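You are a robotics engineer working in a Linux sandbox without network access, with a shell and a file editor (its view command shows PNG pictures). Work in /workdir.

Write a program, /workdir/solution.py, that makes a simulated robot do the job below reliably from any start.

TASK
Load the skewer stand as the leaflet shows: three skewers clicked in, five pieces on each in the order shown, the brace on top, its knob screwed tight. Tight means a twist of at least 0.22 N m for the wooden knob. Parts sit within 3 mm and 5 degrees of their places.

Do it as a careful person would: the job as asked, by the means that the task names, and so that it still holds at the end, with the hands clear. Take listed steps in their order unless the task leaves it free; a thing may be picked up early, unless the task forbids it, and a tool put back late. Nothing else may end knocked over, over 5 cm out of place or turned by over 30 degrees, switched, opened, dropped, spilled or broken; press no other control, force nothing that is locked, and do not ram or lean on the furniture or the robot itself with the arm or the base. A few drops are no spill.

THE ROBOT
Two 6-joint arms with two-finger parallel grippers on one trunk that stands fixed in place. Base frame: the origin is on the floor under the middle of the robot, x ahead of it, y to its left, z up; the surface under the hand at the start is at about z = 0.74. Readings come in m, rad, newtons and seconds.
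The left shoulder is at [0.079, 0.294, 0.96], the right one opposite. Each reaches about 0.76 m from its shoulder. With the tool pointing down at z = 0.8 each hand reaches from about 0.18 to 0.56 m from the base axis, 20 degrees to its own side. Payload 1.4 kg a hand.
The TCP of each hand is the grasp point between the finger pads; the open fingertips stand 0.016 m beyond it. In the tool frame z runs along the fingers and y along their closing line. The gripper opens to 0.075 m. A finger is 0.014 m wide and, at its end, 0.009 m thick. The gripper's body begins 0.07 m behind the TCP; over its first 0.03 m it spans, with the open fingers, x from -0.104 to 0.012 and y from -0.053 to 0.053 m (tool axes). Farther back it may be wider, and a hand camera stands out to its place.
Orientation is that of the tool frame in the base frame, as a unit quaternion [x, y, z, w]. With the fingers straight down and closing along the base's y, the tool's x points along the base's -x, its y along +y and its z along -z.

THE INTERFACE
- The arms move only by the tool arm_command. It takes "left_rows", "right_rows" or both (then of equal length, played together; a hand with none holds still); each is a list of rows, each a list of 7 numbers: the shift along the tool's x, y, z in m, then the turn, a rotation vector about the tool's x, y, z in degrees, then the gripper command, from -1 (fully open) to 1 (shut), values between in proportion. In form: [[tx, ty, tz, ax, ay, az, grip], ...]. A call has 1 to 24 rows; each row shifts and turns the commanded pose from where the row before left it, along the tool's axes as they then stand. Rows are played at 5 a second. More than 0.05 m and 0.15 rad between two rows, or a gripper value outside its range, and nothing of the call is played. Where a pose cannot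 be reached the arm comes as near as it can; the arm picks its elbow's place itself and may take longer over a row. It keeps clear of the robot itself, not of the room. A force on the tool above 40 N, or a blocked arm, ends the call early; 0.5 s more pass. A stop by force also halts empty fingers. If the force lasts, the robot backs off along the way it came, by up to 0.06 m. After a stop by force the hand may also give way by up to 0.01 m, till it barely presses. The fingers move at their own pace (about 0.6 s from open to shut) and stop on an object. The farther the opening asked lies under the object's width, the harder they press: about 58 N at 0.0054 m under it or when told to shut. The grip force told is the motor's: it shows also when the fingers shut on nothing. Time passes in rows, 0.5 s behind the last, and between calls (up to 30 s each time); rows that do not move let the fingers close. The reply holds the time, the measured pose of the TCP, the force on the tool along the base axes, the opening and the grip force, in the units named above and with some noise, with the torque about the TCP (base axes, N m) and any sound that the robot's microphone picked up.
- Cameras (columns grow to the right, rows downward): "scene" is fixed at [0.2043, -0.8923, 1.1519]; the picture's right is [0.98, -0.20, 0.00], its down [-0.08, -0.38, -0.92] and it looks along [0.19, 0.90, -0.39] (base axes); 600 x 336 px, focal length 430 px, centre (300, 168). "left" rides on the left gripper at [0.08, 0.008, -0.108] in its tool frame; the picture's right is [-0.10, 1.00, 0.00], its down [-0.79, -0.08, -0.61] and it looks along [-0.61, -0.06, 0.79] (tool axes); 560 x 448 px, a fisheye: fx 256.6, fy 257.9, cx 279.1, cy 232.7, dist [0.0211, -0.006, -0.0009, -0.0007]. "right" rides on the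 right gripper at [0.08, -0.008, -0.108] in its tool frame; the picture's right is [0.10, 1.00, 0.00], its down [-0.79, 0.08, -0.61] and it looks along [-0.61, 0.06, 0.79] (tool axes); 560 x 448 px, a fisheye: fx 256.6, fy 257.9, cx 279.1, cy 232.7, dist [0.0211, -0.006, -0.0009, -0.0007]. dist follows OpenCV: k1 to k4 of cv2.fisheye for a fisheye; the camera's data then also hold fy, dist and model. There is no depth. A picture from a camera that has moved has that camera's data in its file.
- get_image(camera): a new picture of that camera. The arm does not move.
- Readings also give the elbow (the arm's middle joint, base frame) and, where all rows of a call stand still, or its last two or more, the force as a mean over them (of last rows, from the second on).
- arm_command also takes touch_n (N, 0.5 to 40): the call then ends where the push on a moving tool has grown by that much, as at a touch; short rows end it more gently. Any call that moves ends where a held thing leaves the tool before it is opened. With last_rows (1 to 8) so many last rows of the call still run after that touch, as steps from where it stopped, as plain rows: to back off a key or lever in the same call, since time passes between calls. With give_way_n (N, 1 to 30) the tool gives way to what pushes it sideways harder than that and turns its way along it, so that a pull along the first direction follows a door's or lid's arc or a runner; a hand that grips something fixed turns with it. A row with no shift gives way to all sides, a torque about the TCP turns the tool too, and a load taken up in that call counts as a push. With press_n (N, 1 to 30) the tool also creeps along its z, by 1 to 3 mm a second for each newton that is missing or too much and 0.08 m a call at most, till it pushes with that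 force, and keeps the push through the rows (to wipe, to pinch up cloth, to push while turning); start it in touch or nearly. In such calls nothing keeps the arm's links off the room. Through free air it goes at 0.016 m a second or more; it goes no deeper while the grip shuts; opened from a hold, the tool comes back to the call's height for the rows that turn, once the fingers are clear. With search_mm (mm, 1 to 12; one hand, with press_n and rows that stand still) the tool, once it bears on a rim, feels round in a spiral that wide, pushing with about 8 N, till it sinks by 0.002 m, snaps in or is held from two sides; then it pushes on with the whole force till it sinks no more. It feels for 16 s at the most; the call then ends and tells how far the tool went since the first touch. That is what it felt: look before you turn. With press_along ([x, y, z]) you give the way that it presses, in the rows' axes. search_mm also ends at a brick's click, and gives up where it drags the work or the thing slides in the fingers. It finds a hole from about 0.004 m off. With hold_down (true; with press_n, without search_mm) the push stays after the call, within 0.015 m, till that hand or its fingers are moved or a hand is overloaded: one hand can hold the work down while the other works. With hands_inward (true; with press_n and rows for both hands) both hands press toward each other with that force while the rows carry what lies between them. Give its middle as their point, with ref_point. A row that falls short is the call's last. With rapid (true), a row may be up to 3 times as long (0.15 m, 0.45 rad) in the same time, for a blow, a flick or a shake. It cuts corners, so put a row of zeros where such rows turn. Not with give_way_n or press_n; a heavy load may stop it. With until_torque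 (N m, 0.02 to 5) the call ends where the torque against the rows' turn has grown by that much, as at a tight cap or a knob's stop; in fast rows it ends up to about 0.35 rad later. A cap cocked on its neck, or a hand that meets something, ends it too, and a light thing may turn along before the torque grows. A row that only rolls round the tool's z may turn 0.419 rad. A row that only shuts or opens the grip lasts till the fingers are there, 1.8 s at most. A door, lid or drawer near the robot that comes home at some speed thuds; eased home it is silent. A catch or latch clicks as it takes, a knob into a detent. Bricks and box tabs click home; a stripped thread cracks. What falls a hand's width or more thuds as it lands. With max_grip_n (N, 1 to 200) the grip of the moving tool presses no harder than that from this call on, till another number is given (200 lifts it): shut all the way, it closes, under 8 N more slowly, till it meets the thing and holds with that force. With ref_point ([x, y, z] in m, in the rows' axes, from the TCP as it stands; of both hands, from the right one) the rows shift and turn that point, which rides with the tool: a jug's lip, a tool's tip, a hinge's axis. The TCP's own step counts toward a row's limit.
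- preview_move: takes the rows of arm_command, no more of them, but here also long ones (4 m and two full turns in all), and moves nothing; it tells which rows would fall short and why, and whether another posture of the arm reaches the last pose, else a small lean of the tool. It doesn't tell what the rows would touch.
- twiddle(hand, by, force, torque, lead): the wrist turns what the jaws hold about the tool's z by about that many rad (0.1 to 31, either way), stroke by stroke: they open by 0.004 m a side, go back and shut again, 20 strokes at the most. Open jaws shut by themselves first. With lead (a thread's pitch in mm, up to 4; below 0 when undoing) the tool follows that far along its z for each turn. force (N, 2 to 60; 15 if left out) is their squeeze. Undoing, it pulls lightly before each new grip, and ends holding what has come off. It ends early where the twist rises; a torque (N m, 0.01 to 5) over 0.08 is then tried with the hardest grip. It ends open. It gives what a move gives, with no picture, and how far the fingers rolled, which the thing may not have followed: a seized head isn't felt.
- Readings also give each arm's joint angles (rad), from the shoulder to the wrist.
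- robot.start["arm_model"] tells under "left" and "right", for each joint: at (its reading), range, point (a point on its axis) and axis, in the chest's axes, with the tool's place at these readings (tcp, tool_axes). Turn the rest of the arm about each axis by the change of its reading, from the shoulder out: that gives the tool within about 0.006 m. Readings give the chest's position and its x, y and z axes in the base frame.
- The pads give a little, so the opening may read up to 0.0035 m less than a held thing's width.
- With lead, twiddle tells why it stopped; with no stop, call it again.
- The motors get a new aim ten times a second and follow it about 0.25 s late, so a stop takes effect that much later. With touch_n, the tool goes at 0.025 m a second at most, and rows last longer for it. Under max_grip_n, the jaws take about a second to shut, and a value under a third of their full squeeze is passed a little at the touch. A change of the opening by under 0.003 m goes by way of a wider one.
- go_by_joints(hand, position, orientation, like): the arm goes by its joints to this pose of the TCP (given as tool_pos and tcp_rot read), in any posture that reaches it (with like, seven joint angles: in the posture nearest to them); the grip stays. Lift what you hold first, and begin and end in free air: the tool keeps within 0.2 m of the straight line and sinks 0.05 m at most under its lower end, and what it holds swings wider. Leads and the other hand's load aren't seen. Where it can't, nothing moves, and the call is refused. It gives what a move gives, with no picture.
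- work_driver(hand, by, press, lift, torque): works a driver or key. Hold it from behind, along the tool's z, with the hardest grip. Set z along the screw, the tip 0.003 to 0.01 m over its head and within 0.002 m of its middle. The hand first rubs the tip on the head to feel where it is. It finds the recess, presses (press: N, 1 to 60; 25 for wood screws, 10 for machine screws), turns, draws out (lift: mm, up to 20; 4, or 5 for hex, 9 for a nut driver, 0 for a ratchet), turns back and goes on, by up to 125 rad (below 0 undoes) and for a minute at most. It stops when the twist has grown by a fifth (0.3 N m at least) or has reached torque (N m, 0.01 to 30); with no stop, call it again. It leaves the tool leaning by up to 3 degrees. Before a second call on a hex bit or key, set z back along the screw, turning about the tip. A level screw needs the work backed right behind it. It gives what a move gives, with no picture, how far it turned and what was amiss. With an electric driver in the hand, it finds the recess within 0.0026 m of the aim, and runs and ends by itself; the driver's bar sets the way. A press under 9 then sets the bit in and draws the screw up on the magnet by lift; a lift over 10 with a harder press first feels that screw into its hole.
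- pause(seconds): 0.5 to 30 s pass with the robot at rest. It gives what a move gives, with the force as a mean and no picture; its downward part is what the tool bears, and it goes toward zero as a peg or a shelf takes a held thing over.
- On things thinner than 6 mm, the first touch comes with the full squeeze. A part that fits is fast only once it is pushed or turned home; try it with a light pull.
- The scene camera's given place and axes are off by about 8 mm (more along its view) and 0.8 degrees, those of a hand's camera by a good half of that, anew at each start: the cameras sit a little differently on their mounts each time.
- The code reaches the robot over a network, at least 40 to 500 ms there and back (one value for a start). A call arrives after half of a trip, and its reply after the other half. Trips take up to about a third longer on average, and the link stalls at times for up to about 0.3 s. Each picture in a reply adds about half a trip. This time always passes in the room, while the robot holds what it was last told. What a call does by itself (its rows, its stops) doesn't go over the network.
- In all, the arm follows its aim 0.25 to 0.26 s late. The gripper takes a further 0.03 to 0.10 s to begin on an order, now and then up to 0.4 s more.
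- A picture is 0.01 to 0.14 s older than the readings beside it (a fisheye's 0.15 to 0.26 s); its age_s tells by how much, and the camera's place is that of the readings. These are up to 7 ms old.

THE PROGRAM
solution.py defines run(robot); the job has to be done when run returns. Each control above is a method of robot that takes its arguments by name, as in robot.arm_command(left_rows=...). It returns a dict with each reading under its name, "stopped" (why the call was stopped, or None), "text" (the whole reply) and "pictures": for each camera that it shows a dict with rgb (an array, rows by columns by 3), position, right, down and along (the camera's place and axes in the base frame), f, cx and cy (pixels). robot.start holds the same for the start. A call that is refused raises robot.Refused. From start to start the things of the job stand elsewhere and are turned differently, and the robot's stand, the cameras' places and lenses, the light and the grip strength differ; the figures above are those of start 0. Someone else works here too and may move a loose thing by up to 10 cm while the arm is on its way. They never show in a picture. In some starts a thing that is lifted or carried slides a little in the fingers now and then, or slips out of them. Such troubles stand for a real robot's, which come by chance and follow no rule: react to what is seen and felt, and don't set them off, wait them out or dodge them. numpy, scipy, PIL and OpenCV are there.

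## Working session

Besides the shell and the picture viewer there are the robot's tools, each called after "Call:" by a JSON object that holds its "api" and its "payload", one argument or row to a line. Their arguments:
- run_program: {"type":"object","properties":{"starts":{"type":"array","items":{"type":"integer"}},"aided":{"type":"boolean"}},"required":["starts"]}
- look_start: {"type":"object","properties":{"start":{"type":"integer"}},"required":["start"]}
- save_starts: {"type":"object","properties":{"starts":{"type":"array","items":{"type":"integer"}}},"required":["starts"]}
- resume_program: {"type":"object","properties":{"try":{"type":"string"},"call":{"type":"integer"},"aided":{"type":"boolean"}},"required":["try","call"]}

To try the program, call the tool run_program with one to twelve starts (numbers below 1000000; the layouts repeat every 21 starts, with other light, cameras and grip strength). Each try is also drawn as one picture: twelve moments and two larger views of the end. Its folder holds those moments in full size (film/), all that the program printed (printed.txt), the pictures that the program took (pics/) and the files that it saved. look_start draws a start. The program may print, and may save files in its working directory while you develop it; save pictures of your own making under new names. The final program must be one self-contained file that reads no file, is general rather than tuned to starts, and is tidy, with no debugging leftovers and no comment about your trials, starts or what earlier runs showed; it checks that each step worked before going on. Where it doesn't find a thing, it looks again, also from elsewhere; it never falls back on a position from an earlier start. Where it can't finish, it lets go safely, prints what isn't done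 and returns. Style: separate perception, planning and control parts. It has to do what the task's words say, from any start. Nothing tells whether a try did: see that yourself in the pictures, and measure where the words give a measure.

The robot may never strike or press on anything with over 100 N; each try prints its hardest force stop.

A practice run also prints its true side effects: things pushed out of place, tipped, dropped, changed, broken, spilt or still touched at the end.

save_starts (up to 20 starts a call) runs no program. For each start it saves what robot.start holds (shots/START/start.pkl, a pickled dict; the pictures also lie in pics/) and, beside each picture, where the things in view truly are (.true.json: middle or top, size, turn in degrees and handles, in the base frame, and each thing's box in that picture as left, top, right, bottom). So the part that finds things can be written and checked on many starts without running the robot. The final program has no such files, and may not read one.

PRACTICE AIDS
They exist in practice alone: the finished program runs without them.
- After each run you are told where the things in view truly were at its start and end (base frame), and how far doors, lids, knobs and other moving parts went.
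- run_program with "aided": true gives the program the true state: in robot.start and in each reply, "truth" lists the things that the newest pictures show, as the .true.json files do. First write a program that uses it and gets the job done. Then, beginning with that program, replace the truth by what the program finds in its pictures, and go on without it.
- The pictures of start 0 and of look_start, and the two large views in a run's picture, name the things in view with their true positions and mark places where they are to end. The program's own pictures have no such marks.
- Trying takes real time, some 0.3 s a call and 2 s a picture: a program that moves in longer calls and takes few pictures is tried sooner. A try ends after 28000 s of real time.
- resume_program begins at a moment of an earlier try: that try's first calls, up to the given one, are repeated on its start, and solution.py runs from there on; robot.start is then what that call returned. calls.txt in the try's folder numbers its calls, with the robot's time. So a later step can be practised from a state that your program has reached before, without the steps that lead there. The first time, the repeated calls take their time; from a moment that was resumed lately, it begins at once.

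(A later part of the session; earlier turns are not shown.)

```bash
cd /workdir/dev; sed -n 421,780p m4_things.py
```

```text
    def misses(x):
        _, cameras, poses = unpack(x)
        relative = (cameras[:, None].inverse() @ poses[None])[seen_in, part_of]
        return np.sum(unit(relative.point(points)) * planes, 1)

    start = np.concatenate([*(kin.error / Kinematics.ERROR_SPREAD for kin in arms), np.zeros(6 * len(views + landmarks))])
    errors, cameras, poses = unpack(descend(misses, start, reach, len(points))[0])
    for kin, error in zip(arms, errors):
        kin.error = error
    for i, view in enumerate(views):
        view.pose = cameras[i]
    for j, mark in enumerate(landmarks):
        mark.pose = poses[j]


def calibrate(views):
    """Finds the arms' joint errors from the survey.

    Returns the poses of the stand and the boards, and whether the stand kept its place all through the views.
    """
    parts, guesses, matches = RIM_PARTS + SOCKET_PARTS, [], []
    for i, view in enumerate(views):
        guess = guess_stand(view)
        fit = guess and fit_from_afar(view, parts, guess, (0.02, 4 * DEG), (12, 8, 4, 2))
        if fit and fit.agreement > 0.55:
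            guesses.append(guess)
            matches.append((i, 0, trace(view, fit.pose, parts, 2)))
    arms = list(dict.fromkeys(views[i].kin for i, *_ in matches))
    if len(arms) < 2:
        return None, {}, False
    stand = Landmark(parts, on_table(np.median([guess.p for guess in guesses], 0), bearing(guesses[0].R[:, 0])))
    for reach in (60, 4):
        adjust(views, [stand], arms, reach, matches)
    pose, boards = register(views, stand, arms)
    print('    steady', [round(fit_pose([views[i]], parts, pose, (MM, MM, 1e-5, 1e-5), (2,)).agreement, 2) for i, *_ in matches])  #DEV
    return pose, boards, all(fit_pose([views[i]], parts, pose, (MM, MM, 1e-5, 1e-5), (2,)).agreement > 0.3 for i, *_ in matches)


def register(views, stand, arms=()):
    """Makes the views agree on the stand (a landmark), the boards and the pieces; returns the first two's poses."""
    boards = {name: find_board(views, name) for name in BOARD_SIZES}
    boards = {name: Landmark(board_parts(name), pose) for name, pose in boards.items() if pose}
    landmarks = [stand, *boards.values()]
    adjust(views, landmarks, arms, 6)
    for kind, at, shown in gather(views, PIECES, stand.pose)[:15]:
        fit = max((fit_pose(shown, kind.parts, Pose(at, about(2, yaw * DEG)), (0.006, 0.005, 1e-4, 25 * DEG), (5, 3))
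                   for yaw in ((0, 30, 60) if kind.symmetry else (0,))), key=lambda fit: fit.support)
        if len(shown) > 2 and fit.agreement > 0.6:
            landmarks.append(Landmark(kind.parts, fit.pose, (0.02, 3 * MM, 1e-4, 5 * DEG)))
    for reach in (3, 2):
        adjust(views, landmarks, arms, reach)
    return stand.pose, {name: board.pose for name, board in boards.items()}


def colour_share(views, thing):
    """How much of a thing's middle shows its material in most views; not a number where it is out of sight."""
    material, points = thing.kind.parts[0].material, thing.pose.points(0.6 * thing.kind.parts[0].body)
    shares = [view.at(material, points[view.sees(points)]).mean() for view in views if view.sees(points).mean() > 0.7]
    return np.median(shares) if shares else np.nan


def refit(view, kind, pose, spread, frame=None, roughly=True):
    """A thing from close by; spread is how far it may have shifted (mm) and turned (degrees) in frame."""
    spread = np.array(spread) * np.repeat([MM, DEG], 3)
    return track(view, kind.close_up(view, pose), pose, frame or Pose(pose.p), spread, kind in PIECES, roughly)


def fit_in_hand(view, load):
    """How a thing sits in the jaws: mostly as it was taken, but it may have slid down or pivoted."""
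    kind, tool, taken = load.kind, view.tool, view.tool @ load.taken
    across = unit(np.cross(tool.R[:, 1], taken.axis))
    grip = Pose(tool.point(ANCHOR), np.transpose([across, np.cross(taken.axis, across), taken.axis]))

    def moved(pivot=0, drop=0, twist=0):
        return grip @ Pose(-drop * MM * UP, about(1, pivot * DEG) @ about(2, twist * DEG)) @ grip.inverse() @ taken

    def merit(fit):
        shift = (fit.pose @ taken.inverse()).point(grip.p) - grip.p
        return fit.merit - 12 * norm(shift) - 0.004 / DEG * angle_between(fit.pose.axis, taken.axis)

    if kind is SKEWER:
        return fit_held_skewer(view, load, grip, moved)
    firm = (1.8, 1.5, 3, 3, 4, 6)
    fits = [refit(view, kind, taken, firm, grip, roughly=False)]
    fits += [refit(view, kind, moved(twist=twist), firm, grip) for twist in ((0, -11, 11, -22, 22) if kind is BRACE else (0,))]
    if kind.skin or max(fit.agreement for fit in fits) < 0.62:
        starts = [tool @ load.pose, moved(drop=8), moved(drop=16), *map(moved, (-26, -12, 12, 26))]
        fits += [refit(view, kind, start, (3, 1.5, 5, 3, 8, 10), grip) for start in starts]
    return max(fits, key=merit)


def fit_held_skewer(view, load, grip, moved):
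    """A skewer hangs straight and slides down, and pivots only if its foot is caught.

    Its shaft looks the same either way, so the fits are rated by the collar alone.
    """
    def rated(pivot, drop, spread, roughly=True):
        fit = refit(view, SKEWER, moved(pivot, drop), spread, grip, roughly)
        fit.agreement = agreement(view, fit.pose, SKEWER.close_up(view, fit.pose)[0]._replace(material=None))
        fit.merit = fit.agreement - 0.003 * abs(drop) - 0.1 * (pivot != 0) - 0.002 * abs(pivot)
        return fit

    deep = 1.2 if SKEWER.end_on(view, moved()) else 3
    firm = (deep, 1, 1.5, 2, 3, 1) if load.bumped else (deep, 1, 5, 2, 0.7, 1)
    fits = [rated(0, 0, firm, roughly=False), rated(0, 0, firm)]
    if max(fit.agreement for fit in fits) < 0.75:
        fits += [rated(0, drop, (deep, 1, 5, 2, 0.7, 1)) for drop in range(8, 49, 8)]
    if max(fit.agreement for fit in fits) < 0.6:
        fits += [rated(pivot, drop, (deep, 1, 4, 2, 3, 1)) for pivot in range(-42, 67, 4) for drop in (0, 12, 24)]
    return max(fits, key=lambda fit: fit.merit)


class Scene:
    """What is known of the table: the fixed things, the loose ones, what the stand carries and the grasps tried so far."""

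    def __init__(self, views, stand, boards):
        self.stand, self.boards = stand, boards
        self.table = find_rectangle(views, "table", 0.0, TABLE_SIZE, 0.006, np.arange(-10, 11) * DEG)[1]
        self.leaflet = find_leaflet(views, stand)
        self.loose, self.fitted, self.tried = [], [], []
        self.take_stock(views)

    def with_stand_at(self, pose):
        """The scene once the stand, with whatever lies in its tray, has been carried to pose."""
        scene, carry = copy.copy(self), pose @ self.stand.inverse()
        scene.stand = pose
        scene.loose = [Thing(thing.kind, carry @ thing.pose) if self.in_tray(thing.pose.p) else thing for thing in self.loose]
        return scene

    def in_tray(self, at):
        return norm((at - self.stand.p)[:2]) < 0.1

    def of_kind(self, kind):
        return [thing for thing in self.loose if thing.kind is kind]

    def lacking(self, kind):
        """How many things of a kind are yet to go on the stand."""
        return WANTED[kind] - sum(thing.kind is kind for thing in self.fitted)

    @property
    def next_kind(self):
        return next((kind for kind in WANTED if self.lacking(kind)), None)

    def seats(self, kind):
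        """Where on the stand, in its frame, the things of a kind that are lacking belong."""
        if kind in (BRACE, KNOB):
            return [(SHOULDER_TOP if kind is BRACE else BRACE_TOP) * UP - kind.foot]
        return [at + self.stack_top(socket) * UP - kind.foot * (kind in PIECES) for socket, at in enumerate(SOCKETS)
                if all(thing.kind is not kind for thing in self.on_socket(socket))]

    def on_socket(self, socket):
        """The skewer and the pieces on a socket, from the bottom up."""
        return [thing for thing in self.fitted if norm(thing.pose.p[:2] - SOCKETS[socket, :2]) < 0.01]

    def stack_top(self, socket):
        return COLLAR_TOP + sum(thing.kind.height for thing in self.on_socket(socket)[1:])

    def brace_on_peg(self):
        return any(norm(thing.pose.p - (self.boards["wood"] @ PEG).p) < 0.015 for thing in self.of_kind(BRACE))

    def over_edge(self, at, names=tuple(BOARD_SIZES)):
        """How far a point lies outside the nearest board, seen from above."""
        return min(outside_of(self.boards[name], BOARD_SIZES[name], at) for name in names)

    def off_table(self, at):
        return outside_of(self.table, TABLE_SIZE, at)

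    def by_edge(self, at):
        """Whether a thing near at has a board's edge, the tray's rim or a socket to lean on."""
        from_rim = norm((at - self.stand.p)[:2]) - 0.104
        return min(abs(self.over_edge(at)), abs(from_rim), norm((at - self.stand.points(SOCKETS))[:, :2]).min() - 0.01) < 0.022

    def levels(self, at):
        """The heights of the surfaces on which a thing near at may rest, the lowest first."""
        if self.in_tray(at):
            return [TABLE + TRAY]
        return [TABLE] * int(self.over_edge(at) > -0.012) + [TABLE + BOARD] * int(self.over_edge(at) < 0.008)

    def settled(self, pose):
        """The pose with a slight tilt taken out: what doesn't lean clearly, or has no edge to lean on, lies flat."""
        upright, limit = np.sign(pose.axis[2]) * UP, (9 if self.by_edge(pose.p) else 16) * DEG
        flat = Pose(pose.p, turn_onto(pose.axis, upright) @ pose.R)
        return flat if angle_between(pose.axis, upright) < limit else pose

    def grounded(self, kind, pose):
        """The pose moved onto what is below if it is nearly there, for an arm's errors make things seem too high or low."""
        gap = min((pose.points(kind.body)[:, 2].min() - level for level in self.levels(pose.p)), key=abs)
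        return pose.shifted(-gap * UP) if kind.skin and abs(gap) < 0.009 else pose

    def stand_parts(self):
        """The outline of the stand as it now is."""
        parts = RIM_PARTS + POST_PARTS
        for socket, at in enumerate(SOCKETS):
            count, collar = len(self.on_socket(socket)), at + COLLAR_TOP * UP
            shaft = Part(None, SHAFT + collar, self.stack_top(socket) + 6 * MM)
            bare = Part("steel", SKEWER.parts[0].body + collar)
            parts = parts + ([SOCKET_PARTS[socket]], [shaft, bare], [shaft])[min(count, 2)]
        if not self.lacking(BRACE):
            parts = [part for part in parts if part is not POST_PARTS[2]] + [Part(None, lathe((3.65, 170), (3.65, 181.9)))]
            parts += [Part(part.material, part.body + SHOULDER_TOP * UP) for part in BRACE.parts]
        return parts

    def stand_in(self, view):
        """The stand's pose as one view has it, or None if it isn't where it was."""
        fit = fit_pose([self.past_the_stacks(view)], self.stand_parts(), self.stand,
                       (4 * MM, 3 * MM, 0.25 * DEG, 0.25 * DEG), (8, 4, 2, 2))
        print('    stand', fit.x[:3] / MM, fit.x[3:] / DEG, 'agree %.2f' % fit.agreement)  #DEV
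        return fit.pose if fit.agreement > 0.35 else None

    def past_the_stacks(self, view):
        """The view without the pieces on the skewers."""
        return view.without([(self.stand @ thing.pose).points(1.1 * thing.kind.body)
                             for thing in self.fitted if thing.kind in PIECES])

    def past_the_stand(self, view):
        """The view without the stand's post, its sockets and what it carries."""
        bodies = [part.body for part in POST_PARTS + SOCKET_PARTS]
        bodies += [thing.pose.points(1.15 * part.body) for thing in self.fitted for part in thing.kind.parts]
        return view.without([self.stand.points(body) for body in bodies])

    def past_the_others(self, view, at):
        """The view without the stand, the pieces that lie nearer than at, and a board or the holder that at lies behind."""
        sight = at - view.pose.p
        bodies = [other.pose.points(1.15 * other.kind.body) for other in self.loose
                  if other.kind.skin and norm(other.pose.p - view.pose.p) < norm(sight) - 0.01 and norm(other.pose.p - at) > 0.015]
        ahead = at - unit(sight) * (0.015 + 0.01 / max(abs(unit(sight)[2]), 0.2))
        for name, pose in self.boards.items():
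            if self.over_edge(at, [name]) > 0.012 and self.over_edge(ahead, [name]) < 0:
                near = pose.inverse().point(at)
                bodies.append(pose.points(np.clip(board_parts(name)[0].body, near - 0.06, near + 0.06)))
        holder = self.boards["wood"] @ HOLDER
        beyond, eye = holder.inverse().points([at, view.pose.p])[:, 0]
        if beyond * eye < 0 and outside_of(holder, HOLDER_SIZE, at) > 0:
            bodies.append(holder.points(slab(*HOLDER_SIZE, 1, (0, -10), (0, 11))))
        return self.past_the_stand(view).without(bodies)

    def renew(self, views):
        """Finds everything anew, from views that cover the table."""
        self.follow_stand(views)
        masked = [self.past_the_stacks(view) for view in views]
        self.stand, boards = register(masked, Landmark(self.stand_parts(), self.stand, (0.01, 1e-5, 1e-5, DEG)))
        self.boards.update(boards)
        for view, registered in zip(views, masked):
            view.pose = registered.pose
        self.take_stock(views)

    def follow_stand(self, views):
        """Finds the stand again, wherever it has been moved to."""
        def pattern(x, y):
            return np.sign(0.105 - np.hypot(x, y)) * (np.hypot(x, y) < 0.125)

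        middle = best_match(*plan_view(views, "dark", 0.012, 0.004), pattern, 0.13, [0.0])[1].p
        guesses = [on_table(middle, bearing(self.stand.R[:, 0]) + yaw * DEG) for yaw in range(-48, 61, 12)]
        fits = [fit_pose(views, self.stand_parts(), guess, (0.008, 1e-5, 1e-5, 5 * DEG), (8, 4, 2))
                for guess in [self.stand, *guesses]]
        best = max(fits, key=lambda fit: fit.support * (1 + 0.1 * (fit is fits[0])))
        print('    follow stand', (best.pose.p - self.stand.p) / MM, [round(fit.agreement, 2) for fit in fits])  #DEV
        if best.agreement > 0.3:
            self.stand = best.pose

    def take_stock(self, views):
        """Finds all the loose things anew, and any piece that has fallen onto its skewer."""
        kind = self.next_kind
        if kind in PIECES:
            self.fitted += [Thing(kind, Pose(at)) for at in self.seats(kind)
                            if colour_share(views, Thing(kind, self.stand @ Pose(at))) > 0.5]
        views, known = [self.past_the_stand(view) for view in views], self.loose
        self.loose = find_brace(views, self.table) if self.lacking(BRACE) else []
        if self.lacking(SKEWER):
            self.loose += find_skewers(views, self.boards["wood"])
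        for kinds in (PIECES, [KNOB]):
            self.look_for(views, kinds)
        for thing in known:
            if len(self.of_kind(thing.kind)) < self.lacking(thing.kind) and self._vacant(thing.kind, thing.pose.p):
                self.loose.append(thing)

    def look_for(self, views, kinds):
        """Adds the pieces or the knob that the views show where none is known."""
        finds = []
        for kind, at, shown in gather(views, [kind for kind in kinds if self.lacking(kind)], self.stand):
            paper = self.leaflet.inverse().point(at)
            if (paper[0] < 0.005 or abs(paper[1]) > 0.22) and self.off_table(at) < 0.005 and self._vacant(kind, at):
                shown = [self.past_the_others(view, at) for view in shown[:5]]
                score, pose = resting_poses(shown, kind, at, self.levels(at), self.by_edge(at))[0]
                finds.append((score + 0.1 * len(shown[:4]), score, Thing(kind, self.settled(pose))))
        for attested, score, thing in sorted(finds, key=lambda find: -find[0]):
            surplus = len(self.of_kind(thing.kind)) >= self.lacking(thing.kind)
            if (score > 0.9 if surplus else attested > 0.8) and self._vacant(thing.kind, thing.pose.p):
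                self.loose.append(thing)
                print('    new', thing.kind.name, thing.pose.p / MM, 'tilt %.0f score %.2f %.0f' % (angle_between(thing.pose.axis, UP) / DEG, score, (attested - score) * 10))  #DEV

    def _vacant(self, kind, at):
        return all(norm((thing.pose.p - at)[:2]) > (0.032 if kind is KNOB else 0.022)
                   for thing in self.loose if thing.kind.skin or thing.kind is kind)

    def update(self, view):
        """Drops the things that a view shows to be gone, and adds those that it shows anew."""
        for thing in [thing for thing in self.loose if thing.kind.skin and norm(thing.pose.p - view.pose.p) < 0.33]:
            if colour_share([self.past_the_others(view, thing.pose.p)], thing) < 0.1:
                print('    gone', thing.kind.name, thing.pose.p / MM)  #DEV
                self.loose.remove(thing)
        self.look_for([self.past_the_stand(view)], PIECES + [KNOB])

    def examine(self, view, thing):
        """Refits a loose thing from close by, unless it is hidden, and drops it if it isn't there or is something else.

        Returns its pose as this view has it.
        """
        kind, view = thing.kind, self.past_the_others(view, thing.pose.p)
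        if kind.skin and view.sees(thing.pose.points(kind.parts[0].body)).mean() < 0.4:
            return thing.pose
        spread = (5, 5, 2, 1, 1, 1) if kind is SKEWER else (5, 5, 2, 4, 4, 5)
        starts = [thing.pose]
        if kind.skin:
            spots = [at for _, at in spot(view, [kind]) if norm(at - thing.pose.p) < 0.03]
            at = min(spots, key=lambda at: norm(at - thing.pose.p), default=thing.pose.p)
            starts += [kind.like(pose, thing.pose)
                       for _, pose in resting_poses([view], kind, at, self.levels(at), self.by_edge(at))]
        fits = [refit(view, kind, start, spread) for start in starts]
        print('    ways', ['%.0f: %.2f' % (angle_between(fit.pose.axis, UP) / DEG, fit.agreement) for fit in fits])  #DEV

        def merit(fit):
            unpropped = 0.5 < abs(fit.pose.axis[2]) < 0.96 and not self.by_edge(fit.pose.p)
            return fit.merit + 0.07 * (fit is fits[0]) + 0.15 * (hole_evidence([view], kind, fit.pose) - unpropped)

        fit = max(fits, key=merit)
        was = thing.pose  #DEV
        seen = fit.pose if kind is BRACE else self.settled(fit.pose)
        thing.pose = self.grounded(kind, seen)
        print('    examine', (thing.pose.p - was.p) / MM, 'tilt %.0f agree %.2f' % (angle_between(fit.pose.axis, UP) / DEG, fit.agreement))  #DEV
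        outline = silhouette(view, fit.pose, 0.85 * kind.body)[1]
        looks = [piece for piece in PIECES if kind in PIECES and self.lacking(piece) and piece.matches(view, outline)]
        if fit.agreement < 0.3 or looks and kind not in looks:
            print('    looks', [k.name for k in looks], view.skin(outline))  #DEV
            self.loose.remove(thing)
            self.loose += [Thing(other, thing.pose) for other in looks if other is not kind]
        return seen

    def shows(self, view, thing):
        """Whether a view bears out that a thing is in its place on the stand."""
        stand = self.stand_in(view) or self.stand
        pose = stand @ thing.pose
        if thing.kind.skin:
            behind = thing.kind in PIECES and (view.pose.p - pose.p)[:2] @ (stand.p - pose.p)[:2] > 0
            post = [stand.points(part.body) for part in POST_PARTS] if behind else []
            share = colour_share([view.without(post)], Thing(thing.kind, pose))
            print('    shows', share)  #DEV
            return not share < 0.2
        fit = refit(view, thing.kind, pose, (1, 1, 2, 2, 2, 2))
        print('    shows', fit.x[:3] / MM, fit.x[3:] / DEG, 'agree %.2f' % fit.agreement)  #DEV
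        return fit.agreement > 0.25
```

```bash
cd /workdir/dev; cat m7_job.py
```

```text
# ======================================================================================
# The job
# ======================================================================================

# Hand, place, azimuth and tilt (degrees) of the poses from which the table is surveyed.
LOOKOUTS = [("left", 0.28, 0.26, 1.0, -10, 0), ("right", 0.30, -0.40, 0.99, 0, 0), ("right", 0.44, -0.34, 0.98, 20, 12),
            ("right", 0.42, -0.12, 0.99, 45, 15), ("right", 0.30, -0.17, 1.0, 15, 0), ("right", 0.27, -0.27, 0.90, 35, 10),
            ("right", 0.27, -0.42, 0.99, -15, 0), ("left", 0.46, 0.22, 0.98, -10, 15), ("left", 0.48, 0.20, 0.87, -30, 25),
            ("left", 0.31, 0.14, 0.87, -40, 12), ("left", 0.30, 0.10, 0.99, -40, 10), ("left", 0.40, 0.0, 0.99, -45, 22)]
# Changes of the joint angles by which further rounds see the table from elsewhere.
VARIATIONS = np.array([[0, 0, 0, 0, 0, 0], [0.12, -0.05, 0, -0.2, 0, 0.15], [-0.12, -0.1, -0.1, 0.1, 0, -0.15]])
PARKS = {"left": Pose([0.28, 0.36, 0.99], leaning(0.0, 0.0)), "right": Pose([0.27, -0.42, 0.99], leaning(-15 * DEG, 0.0))}

# How a kind is handled: the grip force, how exactly it is aimed, how far aside it is tried next,
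# the force that counts as a touch, and how far beyond its place it is pushed.
Handling = collections.namedtuple("Handling", "grip tolerance aside touch push")
HANDLING = {**{kind: Handling(25, 1.2 * MM, 3 * MM, 9, 0) for kind in PIECES},
            SKEWER: Handling(200, 0.8 * MM, 2.5 * MM, 15, 15 * MM),
            BRACE: Handling(200, 0.6 * MM, 1.2 * MM, 8, 5 * MM),
            KNOB: Handling(200, 0.6 * MM, 1.6 * MM, 8, 4 * MM)}
CLEARANCE = 7 * MM
PITCH = 1.25 * MM
TIGHT = 0.33
PATIENCE = 20
# What the fits raise when a picture shows nothing of what they expect.
MISREADINGS = (ValueError, IndexError, ArithmeticError, cv2.error)


class Setback(Exception):
    """A step that didn't work and has to be begun anew."""


class Surprise(Setback):
    """A setback after which the whole table has to be looked over again."""


class Job:
    def __init__(self, robot):
        readings = dict(robot.start)
        self.robot = robot  #DEV
        self.hands = {side: Hand(robot, side, readings) for side in ("left", "right")}
        self.kins = {side: hand.kin for side, hand in self.hands.items()}
        self.lookouts = [(self.hands[side], self.kins[side].inverse(Pose(place, leaning(azimuth * DEG, tilt * DEG)))[0])
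                         for side, *place, azimuth, tilt in LOOKOUTS]
        self.variations = itertools.cycle(VARIATIONS)
        self.scene, self.tight, self.knocks, self.blanks = None, False, 0, 0

    # ---- The steps in their order ----

    def work(self):
        self.survey()
        self.load_stand()

    def load_stand(self):
        tries = collections.Counter()
        while not self.tight:
            kind = self.scene.next_kind or KNOB
            tries[kind] += 1
            if tries[kind] > PATIENCE:
                raise Setback(f"no headway with the {kind.name}")
            if self.blanks > len(VARIATIONS):
                raise Setback(f"no {kind.name} is to be had")
            if self.knocks > 2:
                raise Setback("something unseen is in the way")
            try:
                self.advance()
            except Setback as setback:
                print(f"Setback with the {kind.name}: {setback}")
                self.recover(isinstance(setback, Surprise))
            except MISREADINGS as fault:
                import traceback; traceback.print_exc()  #DEV
                print(f"Lost track of the {kind.name}: {fault}")
                self.recover(True)

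    def advance(self):
        """Moves one thing, as a rule onto the stand; when all are there, tightens the knob."""
        scene, kind = self.scene, self.scene.next_kind
        hand = next((hand for hand in self.hands.values() if hand.load), None)
        transfer = homing(self.kins, {side: hand.kin for side, hand in self.hands.items() if not hand.load}, scene)
        if transfer:
            self.carry_stand(self.hands[transfer.side], transfer)
        elif hand:
            self.bring(hand, open_goals(scene, kind) if hand.load.kind is SKEWER else table_goals(scene, hand.load.kind))
        elif kind is None:
            self.tighten()
        else:
            transfer = next_transfer(self.kins, scene, kind)
            self.blanks = 0 if transfer else self.blanks + 1
            if transfer is None:
                raise Surprise("there is no way to take it" if scene.of_kind(kind) else "it isn't to be seen")
            print('[%d %.0fs]' % (self.robot.n, self.hands['left'].readings['clock']), transfer.thing.kind.name, transfer.side, transfer.thing.pose.p / MM, 'to', transfer.end.p / MM, 'cost %.2f' % transfer.cost, 'tilt %.0f hold %.0f' % (angle_between(transfer.grasp.axis, -UP) / DEG, np.arcsin(-transfer.hold.R[2, 0]) / DEG))  #DEV
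            self.pick(self.hands[transfer.side], transfer)
            self.bring(self.hands[transfer.side], [transfer.goal])

    def recover(self, look_round):
        """Gets the hands clear after a setback, and forgets a load that has gone."""
        for hand in self.hands.values():
            if hand.load and not hand.grips(hand.load.kind):
                hand.load, look_round = None, True
            for _ in range(6):
                if min(Obstacles(self.scene).arm_gaps(hand.kin, hand.q, hand.spheres())) < 0.01:
                    hand.line(hand.tool.shifted(0.025 * UP), touch_n=15)
        if look_round:
            self.search()

    def finish(self):
        """Puts down whatever is still held and takes the hands away."""
        for hand in self.hands.values():
            with contextlib.suppress(Setback):
                if hand.load:
                    self.bring(hand, table_goals(self.scene, hand.load.kind, lying=hand.load.kind is SKEWER))
            with contextlib.suppress(Setback):
                self.park(hand)

    def not_done(self):
        if self.scene is None:
            return ["everything"]
        lacking = [f"{self.scene.lacking(kind)} x {kind.name}" for kind in WANTED if self.scene.lacking(kind)]
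        return lacking + ["tightening the knob"] * (not self.tight)

    # ---- Looking ----

    def survey(self):
        """Looks the table over with both hands, and from that finds the cameras' and the arms' errors and the scene."""
        for rounds_left, variation in zip((2, 1, 0), VARIATIONS):
            views = []
            for hand, posture in self.lookouts:
                hand.kin.error = 0 * hand.kin.error
                hand.through([posture + variation / 3])
                views.append(hand.look())
            for hand in self.hands.values():
                own = [view for view in views if view.kin is hand.kin]
                hand.mount = fit_mount(own)
                for view in own:
                    view.remount(hand.mount)
            stand, boards, steady = calibrate(views)
            if len(boards) == len(BOARD_SIZES) and (steady or not rounds_left):
                self.scene = Scene(views, stand, boards)
                print('survey', self.robot.n, 'stand', stand.p / MM, {k.name: len(self.scene.of_kind(k)) for k in WANTED})  #DEV
                return
        raise Setback("the stand and the boards weren't found")

    def search(self):
        """Looks the table over again, each time from other places, and finds the stand and all loose things anew."""
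        views, variation = [], next(self.variations)
        for hand, posture in sorted(self.lookouts, key=lambda lookout: lookout[0].side):
            with contextlib.suppress(Setback):
                hand.opening = hand.opening if hand.load else hand.WIDEST
                self.travel(hand, self.clear_posture(hand, posture + variation))
                self.robot.tag = 'search'  #DEV
                views.append(hand.past_the_load(hand.look()))
        if views:
            self.scene.renew(views)
        print('search', self.robot.n, len(views), {k.name: len(self.scene.of_kind(k)) for k in WANTED})  #DEV

    def clear_posture(self, hand, posture):
        """The posture, or one a little higher at which the hand is well clear of everything."""
        postures, room = hand.kin.readings_for(hand.kin.true_pose(posture).shifted(np.outer([0, 0.03, 0.06], UP)))
        clear = (room > 0.03) & (np.min(Obstacles(self.scene).arm_gaps(hand.kin, postures, hand.spheres()), 0) > 0.025)
        if not clear.any():
            raise Setback("there is no room to look from there")
        return postures[clear.argmax()]

    def see_stand(self, hand, view):
        stand = self.scene.stand_in(hand.past_the_load(view))
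        if stand is None:
            raise Surprise("the stand doesn't show as it should")
        return stand

    def see_load(self, hand, view):
        """Updates how the load sits in the jaws."""
        self.check(hand)
        fit = fit_in_hand(view, hand.load)
        print('    in hand', (view.tool.inverse().point(fit.pose.p) - hand.load.taken.p) / MM, fit.x[3:] / DEG, 'agree %.2f' % fit.agreement)  #DEV
        if fit.agreement > 0.25:
            hand.load.pose = view.tool.inverse() @ fit.pose

    # ---- Moving ----

    def check(self, hand, stopped=None):
        if hand.load and not hand.grips(hand.load.kind):
            raise Surprise("it slipped out of the jaws")
        if stopped and "passed its limit" in stopped:
            self.knocks += 1
            raise Surprise(stopped)
        if stopped:
            raise Setback(stopped)

    def move(self, hand, posture):
        for margin in (0.028, 0.016, 0.008):
            way = route(hand.kin, hand.q, posture, Obstacles(self.scene), hand.spheres(), margin)
            if way is not None:
                return self.check(hand, hand.through(way, 1.5 * margin))
        raise Setback("no free way")

    def park(self, hand):
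        if norm(hand.tool.p - PARKS[hand.side].p) > 0.03:
            self.move(hand, hand.kin.readings_for(PARKS[hand.side])[0])

    def travel(self, hand, posture):
        """Moves a hand through free air, with the other one out of the way."""
        for other in self.hands.values():
            if other is not hand:
                self.park(other)
        self.move(hand, posture)

    # ---- Taking ----

    def pick(self, hand, transfer):
        scene, thing, kind = self.scene, transfer.thing, transfer.thing.kind
        thing.pose = kind.like(thing.pose, transfer.grasp @ transfer.hold.inverse())
        hold = thing.pose.inverse() @ transfer.grasp
        hand.opening = kind.opening
        scene.tried.append(transfer.grasp)
        self.travel(hand, hand.kin.readings_for(backed_off(transfer.grasp, HOVER))[0])
        self.robot.tag = 'hover ' + kind.name  #DEV
        view = hand.look()
        scene.update(view)
        seen = thing in scene.loose and scene.examine(view, thing)
        if thing not in scene.loose:
            raise Setback("it isn't where it was")
        grasp = thing.pose @ hold
        moved = norm(grasp.p - transfer.grasp.p) > 0.015 or angle_between(grasp.axis, transfer.grasp.axis) > 15 * DEG
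        if moved or np.isinf(grasping(hand.kin, Obstacles(scene, [thing]), kind, grasp[None], -LEAST)[0]):
            raise Setback("it lies otherwise than it seemed")
        seen = self.reach(hand, kind, seen, hold)
        held = hand.tool.inverse() @ seen
        hand.jaws(0, max_grip_n=HANDLING[kind].grip)
        print('    gap %.1f' % (hand.gap / MM), 'held', (held.p - hold.inverse().p) / MM)  #DEV
        if not hand.grips(kind):
            hand.jaws(kind.opening)
            hand.line(backed_off(hand.tool, HOVER))
            raise Setback("the jaws missed it")
        hand.load = Load(kind, squared(kind, held, hand.gap))
        scene.loose.remove(thing)
        self.check(hand, hand.line(hand.tool.shifted(LIFT * UP)))

    def reach(self, hand, kind, pose, hold):
        """Brings the open jaws round a thing near pose, and returns its pose as seen from there.

        If they are stopped, it tries once more with their wide side farther from the table.
        """
        spread = (2, 2, 1, 1, 1, 1) if kind is SKEWER else (2.5, 2.5, 2.5, 1.5, 1.5, 3)
        for hold in (hold, hold @ Pose([3 * MM, 0, 0])):
            grasp = pose @ hold
            self.check(hand, hand.line(backed_off(grasp, 0.022)))
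            hand.centre(grasp)
            hand.close_in(grasp)
            self.robot.tag = 'at ' + kind.name  #DEV
            view = self.scene.past_the_others(hand.look(), pose.p)
            fit = max((refit(view, kind, pose, spread, roughly=roughly) for roughly in (False, True)), key=lambda fit: fit.merit)
            pose = fit.pose if fit.agreement > 0.4 else pose
            grasp = pose @ hold
            print('    at', fit.x[:3] / MM, fit.x[3:] / DEG, 'agree %.2f' % fit.agreement, 'short', hand.short_of(grasp) / MM)  #DEV
            if hand.short_of(grasp)[2] < 9 * MM:
                hand.centre(grasp)
                if abs(hand.short_of(grasp)[2]) > 3 * MM:
                    hand.close_in(grasp)
                    hand.centre(grasp)
                if np.all(abs(hand.short_of(grasp)) < np.array([4, 6, 6]) * MM):
                    return pose
        hand.line(backed_off(hand.tool, HOVER))
        raise Setback("the jaws don't get round it")

    def carry_stand(self, hand, transfer):
        """Lifts the stand by its stud and sets it down at the transfer's end."""
        print('[%d] carry stand' % self.robot.n, hand.side, self.scene.stand.p / MM, 'to', transfer.end.p / MM, 'turn %.0f' % (turn_vector(transfer.end.R @ self.scene.stand.R.T)[2] / DEG), 'cost %.2f' % transfer.cost, 'tilt %.0f' % (angle_between(transfer.grasp.axis, -UP) / DEG))  #DEV
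        hand.opening = STUD.opening
        self.scene.tried.append(transfer.grasp)
        self.travel(hand, hand.kin.readings_for(backed_off(transfer.grasp, HOVER))[0])
        self.robot.tag = 'hover stud'  #DEV
        stand = self.see_stand(hand, hand.look())
        hand.line(stand @ transfer.hold, touch_n=12)
        hand.centre(stand @ transfer.hold)
        hand.jaws(0, max_grip_n=200)
        print('    gap %.1f' % (hand.gap / MM), 'err', (hand.tool.p - (stand @ transfer.hold).p) / MM, hand.read('contact_force'))  #DEV
        if hand.grips(STUD):
            carry = transfer.end @ self.scene.stand.inverse()
            first, last = hand.tool, carry @ hand.tool
            for stop in (first.shifted(LIFT * UP), last.shifted(LIFT * UP), last):
                hand.line(stop, touching=True)
                print('    carried', (hand.tool.p - stop.p) / MM, hand.read('contact_force'), 'gap %.1f' % (hand.gap / MM))  #DEV
            self.scene = self.scene.with_stand_at(transfer.end)
        hand.jaws(STUD.opening)
        hand.line(backed_off(hand.tool, 0.04))
        self.search()

    # ---- Placing ----

    def bring(self, hand, goals):
        """Takes the load to the best of the goals and leaves it there."""
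        kind, obstacles, hold = hand.load.kind, Obstacles(self.scene), hand.load.pose.inverse()
        for least in (LEAST, -2 * LEAST):
            options = [(*(column[0] for column in placing(hand.kin, obstacles, kind, hold[None], goal, least)), goal)
                       for goal in goals]
            first, last, cost, goal = min(options, key=lambda option: option[2], default=(None, None, np.inf, None))
            if np.isfinite(cost):
                break
        else:
            raise Setback("it can't be put there as it is held")
        self.travel(hand, hand.kin.readings_for(first @ hold)[0])
        if goal.seat is None:
            self.set_down(hand, last)
        else:
            self.fit_on(hand, goal, (last.p - (self.scene.stand @ goal.seat).p)[2])

    def let_go(self, hand):
        kind, hand.load = hand.load.kind, None
        hand.jaws(kind.opening)
        self.check(hand, hand.line(backed_off(hand.tool, 0.04)))

    def set_down(self, hand, pose):
        kind = hand.load.kind
        self.robot.tag = 'set down ' + kind.name  #DEV
        self.see_load(hand, hand.look())
        for _ in range(2):
            if (hand.tool @ hand.load.pose).p[2] > pose.p[2] + 4 * MM:
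                hand.line(pose.shifted(-3 * MM * UP) @ hand.load.pose.inverse(), touching=True, touch_n=8)
        self.check(hand)
        print('    set down', ((hand.tool @ hand.load.pose).p - pose.p) / MM)  #DEV
        self.scene.loose.append(Thing(kind, rested(kind, pose)))
        self.let_go(hand)

    def align(self, hand, goal, aside):
        """Sets the load's foot over its mate, or by aside (away from the camera, to its right) beside it; returns that place."""
        kind = hand.load.kind
        tolerance = HANDLING[kind].tolerance
        for _ in range(5):
            self.robot.tag = 'over ' + kind.name  #DEV
            view = hand.look()
            self.see_load(hand, view)
            if kind in (BRACE, KNOB) and hand.load.askew:
                raise Setback("it sits askew in the jaws")
            seat = self.see_stand(hand, view) @ goal.seat
            ahead = unit((hand.foot - view.pose.p) * [1, 1, 0])
            mouth = seat.point((goal.mouth - goal.seat.p[2]) * UP) + aside @ [ahead, np.cross(ahead, UP)]
            pose, miss = hand.tool @ hand.load.pose, mouth - hand.foot_at(hand.dipped(mouth[2]))
            yaw = bearing(seat.R[:, 0]) if kind is BRACE else None
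            print('    miss', miss[:2] / MM, 'height %.1f lean %.1f' % ((hand.foot - mouth)[2] / MM, angle_between(pose.axis, UP) / DEG))  #DEV
            lean = angle_between(pose.axis, UP) > (5 if kind in PIECES else 3) * DEG
            if lean or hand.foot[2] - mouth[2] > 16 * MM or norm(miss[:2]) > 7 * MM:
                R = turn_onto(pose.axis, UP) @ pose.R
                R = R if yaw is None else about(2, wrap(yaw - bearing(R[:, 0]), kind.symmetry)) @ R
                self.check(hand, hand.line(Pose(mouth + CLEARANCE * UP - kind.foot, R) @ hand.load.pose.inverse()))
                hand.aim_at(mouth, 2 * tolerance, yaw)
            else:
                hand.aim_at(mouth, tolerance, yaw)
                if norm(miss[:2]) < 4 * tolerance:
                    break
        return mouth

    def fit_on(self, hand, goal, rise):
        """Puts the load on its mate, lets go of it at rise above its seat, and sees that it is there."""
        scene, kind = self.scene, hand.load.kind
        depth = goal.mouth - goal.seat.p[2] - kind.foot[2] - rise
        for aside in np.array([(0, 0), (0, 0), (1, 0), (-1, 0), (0, 1), (0, -1)]) * HANDLING[kind].aside:
            mouth = self.align(hand, goal, aside)
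            entered = self.enter(hand, mouth, depth)
            self.check(hand)
            if entered:
                break
            hand.load = Load(kind, hand.load.pose, bumped=True)
            hand.relax()
            hand.line(hand.tool.shifted((mouth[2] + CLEARANCE + 3 * MM - hand.foot[2]) * UP))
        else:
            raise Setback("it doesn't go on")
        thing = Thing(kind, goal.seat.shifted(rise * UP * (kind is KNOB)))
        scene.fitted.append(thing)
        hand.heard = ""
        self.let_go(hand)
        self.robot.tag = 'done ' + kind.name  #DEV
        if "pop" in hand.heard or not scene.shows(hand.look(), thing):
            scene.fitted.remove(thing)
            if not kind.skin:
                scene.loose.append(Thing(kind, scene.stand @ thing.pose))
            raise Surprise("it didn't stay in its place")

    def enter(self, hand, mouth, depth):
        """Lowers the load onto its mate; returns whether it went on. Friction in the arm may feign a touch."""
        kind, handling = hand.load.kind, HANDLING[hand.load.kind]
        hand.heard = ""
        hand.dip(mouth[2] - 6 * MM, touching=True)
        print('    dipped %.1f' % ((mouth[2] - hand.foot[2]) / MM), 'off', (hand.foot - mouth)[:2] / MM, 'F', hand.read('contact_force'))  #DEV
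        if kind is KNOB:
            return self.start_thread(hand, mouth)
        reached = -np.inf
        for _ in range(4):
            before, force = reached, handling.touch * (1.7 if reached > 7 * MM else 1)
            reached = hand.lower(mouth, depth + handling.push, force)
            if self.is_home(hand, reached - depth) or reached < before + 1.5 * MM:
                break
        threaded = kind in PIECES and reached > kind.height + 4 * MM
        return (threaded or self.is_home(hand, reached - depth)) and norm((hand.foot - mouth)[:2]) < 0.01

    @staticmethod
    def is_home(hand, beyond):
        if hand.load.kind is SKEWER:
            return "snap" in hand.heard or "click" in hand.heard
        return beyond > (-8 * MM if hand.load.kind in PIECES else -3.5 * MM)

    def start_thread(self, hand, mouth):
        """Turns the knob under a light push; returns whether it has sunk onto the stud."""
        before, tool = hand.foot[2], hand.tool.shifted(mouth - (LEAD_IN + 3 * MM) * UP - hand.foot)
        hand.spin(tool, mouth, -110 * DEG, touching=True)
        after = hand.foot[2]
        print('    thread: below mouth %.1f then %.1f' % ((mouth[2] - before) / MM, (mouth[2] - after) / MM), hand.read('contact_force'))  #DEV
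        if mouth[2] - after > (3 * MM if before - after > 3.5 * MM else 4.5 * MM):
            return True
        hand.relax()
        stopped = hand.line(hand.tool.shifted(0.012 * UP), touching=True)
        print('    pulled %.1f' % ((hand.foot[2] - after) / MM), hand.read('contact_force'))  #DEV
        if hand.foot[2] - after < 4.5 * MM and not stopped:
            hand.line(hand.tool.shifted(-MM * UP), touching=True)
            return True
        hand.spin(hand.tool, mouth, 110 * DEG)
        return False

    # ---- Tightening ----

    def tighten(self):
        """Screws the knob down stroke by stroke, and measures the twist that it bears."""
        scene, knob = self.scene, self.scene.fitted[-1]
        planned = (scene.stand @ knob.pose).p
        stroke = best_stroke(self.kins, scene, planned)
        if stroke is None:
            raise Setback("no hand can turn it")
        hand, first, angle = self.hands[stroke[0]], *stroke[1:]
        hand.opening = KNOB.opening
        self.travel(hand, hand.kin.readings_for(first.shifted(0.02 * UP))[0])
        self.robot.tag = 'tighten'  #DEV
        view = hand.look()
        centre = (self.see_stand(hand, view) @ knob.pose).p
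        first = first.shifted(centre - planned)
        print('[%d] tighten' % self.robot.n, hand.side, 'angle %.2f tilt %.0f' % (angle, angle_between(first.axis, -UP) / DEG), centre / MM)  #DEV
        self.check(hand, hand.line(first))
        for _ in range(int(44 / angle) + 1):
            hand.jaws(0, max_grip_n=200)
            if not hand.grips(KNOB):
                scene.fitted.remove(knob)
                break
            sink = np.clip(knob.pose.p[2] + KNOB.foot[2] - BRACE_TOP, 0, PITCH * angle / (2 * np.pi))
            stopped = hand.spin(first, centre, -angle, sink, touching=True, until_torque=0.3)
            print('    stroke', (hand.tool.p - TABLE * UP) / MM, 'F', hand.read('contact_force'), 'M', hand.read('moment'))  #DEV
            first, knob.pose = first.shifted(-sink * UP), knob.pose.shifted(-sink * UP)
            self.tight = bool(stopped) and hand.wind_up(centre, TIGHT) > TIGHT
            if self.tight:
                hand.spin(hand.tool, centre, 0.005)
                break
            hand.jaws(KNOB.opening)
            back = (bearing(first.R[:, 1]) - bearing(hand.tool.R[:, 1]) + 0.3) % (2 * np.pi) - 0.3
            hand.spin(Pose(centre, about(2, -back)) @ first.shifted(-centre), centre, back, stride=0.04)
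        hand.jaws(KNOB.opening)
        hand.line(hand.tool.shifted(0.025 * UP))
        self.robot.tag = 'tight'  #DEV
        hand.look()  #DEV
        if not self.tight:
            raise (Surprise if scene.lacking(KNOB) else Setback)("it doesn't get tight")


def run(robot):
    job = Job(robot)
    try:
        job.work()
    except (Setback, robot.Refused, *MISREADINGS) as trouble:
        import traceback; traceback.print_exc()  #DEV
        print(f"Giving up: {trouble}")
    if job.scene:
        job.finish()
    print("Not done: " + ", ".join(job.not_done()) if job.not_done() else "The stand is loaded and its knob is tight.")
```

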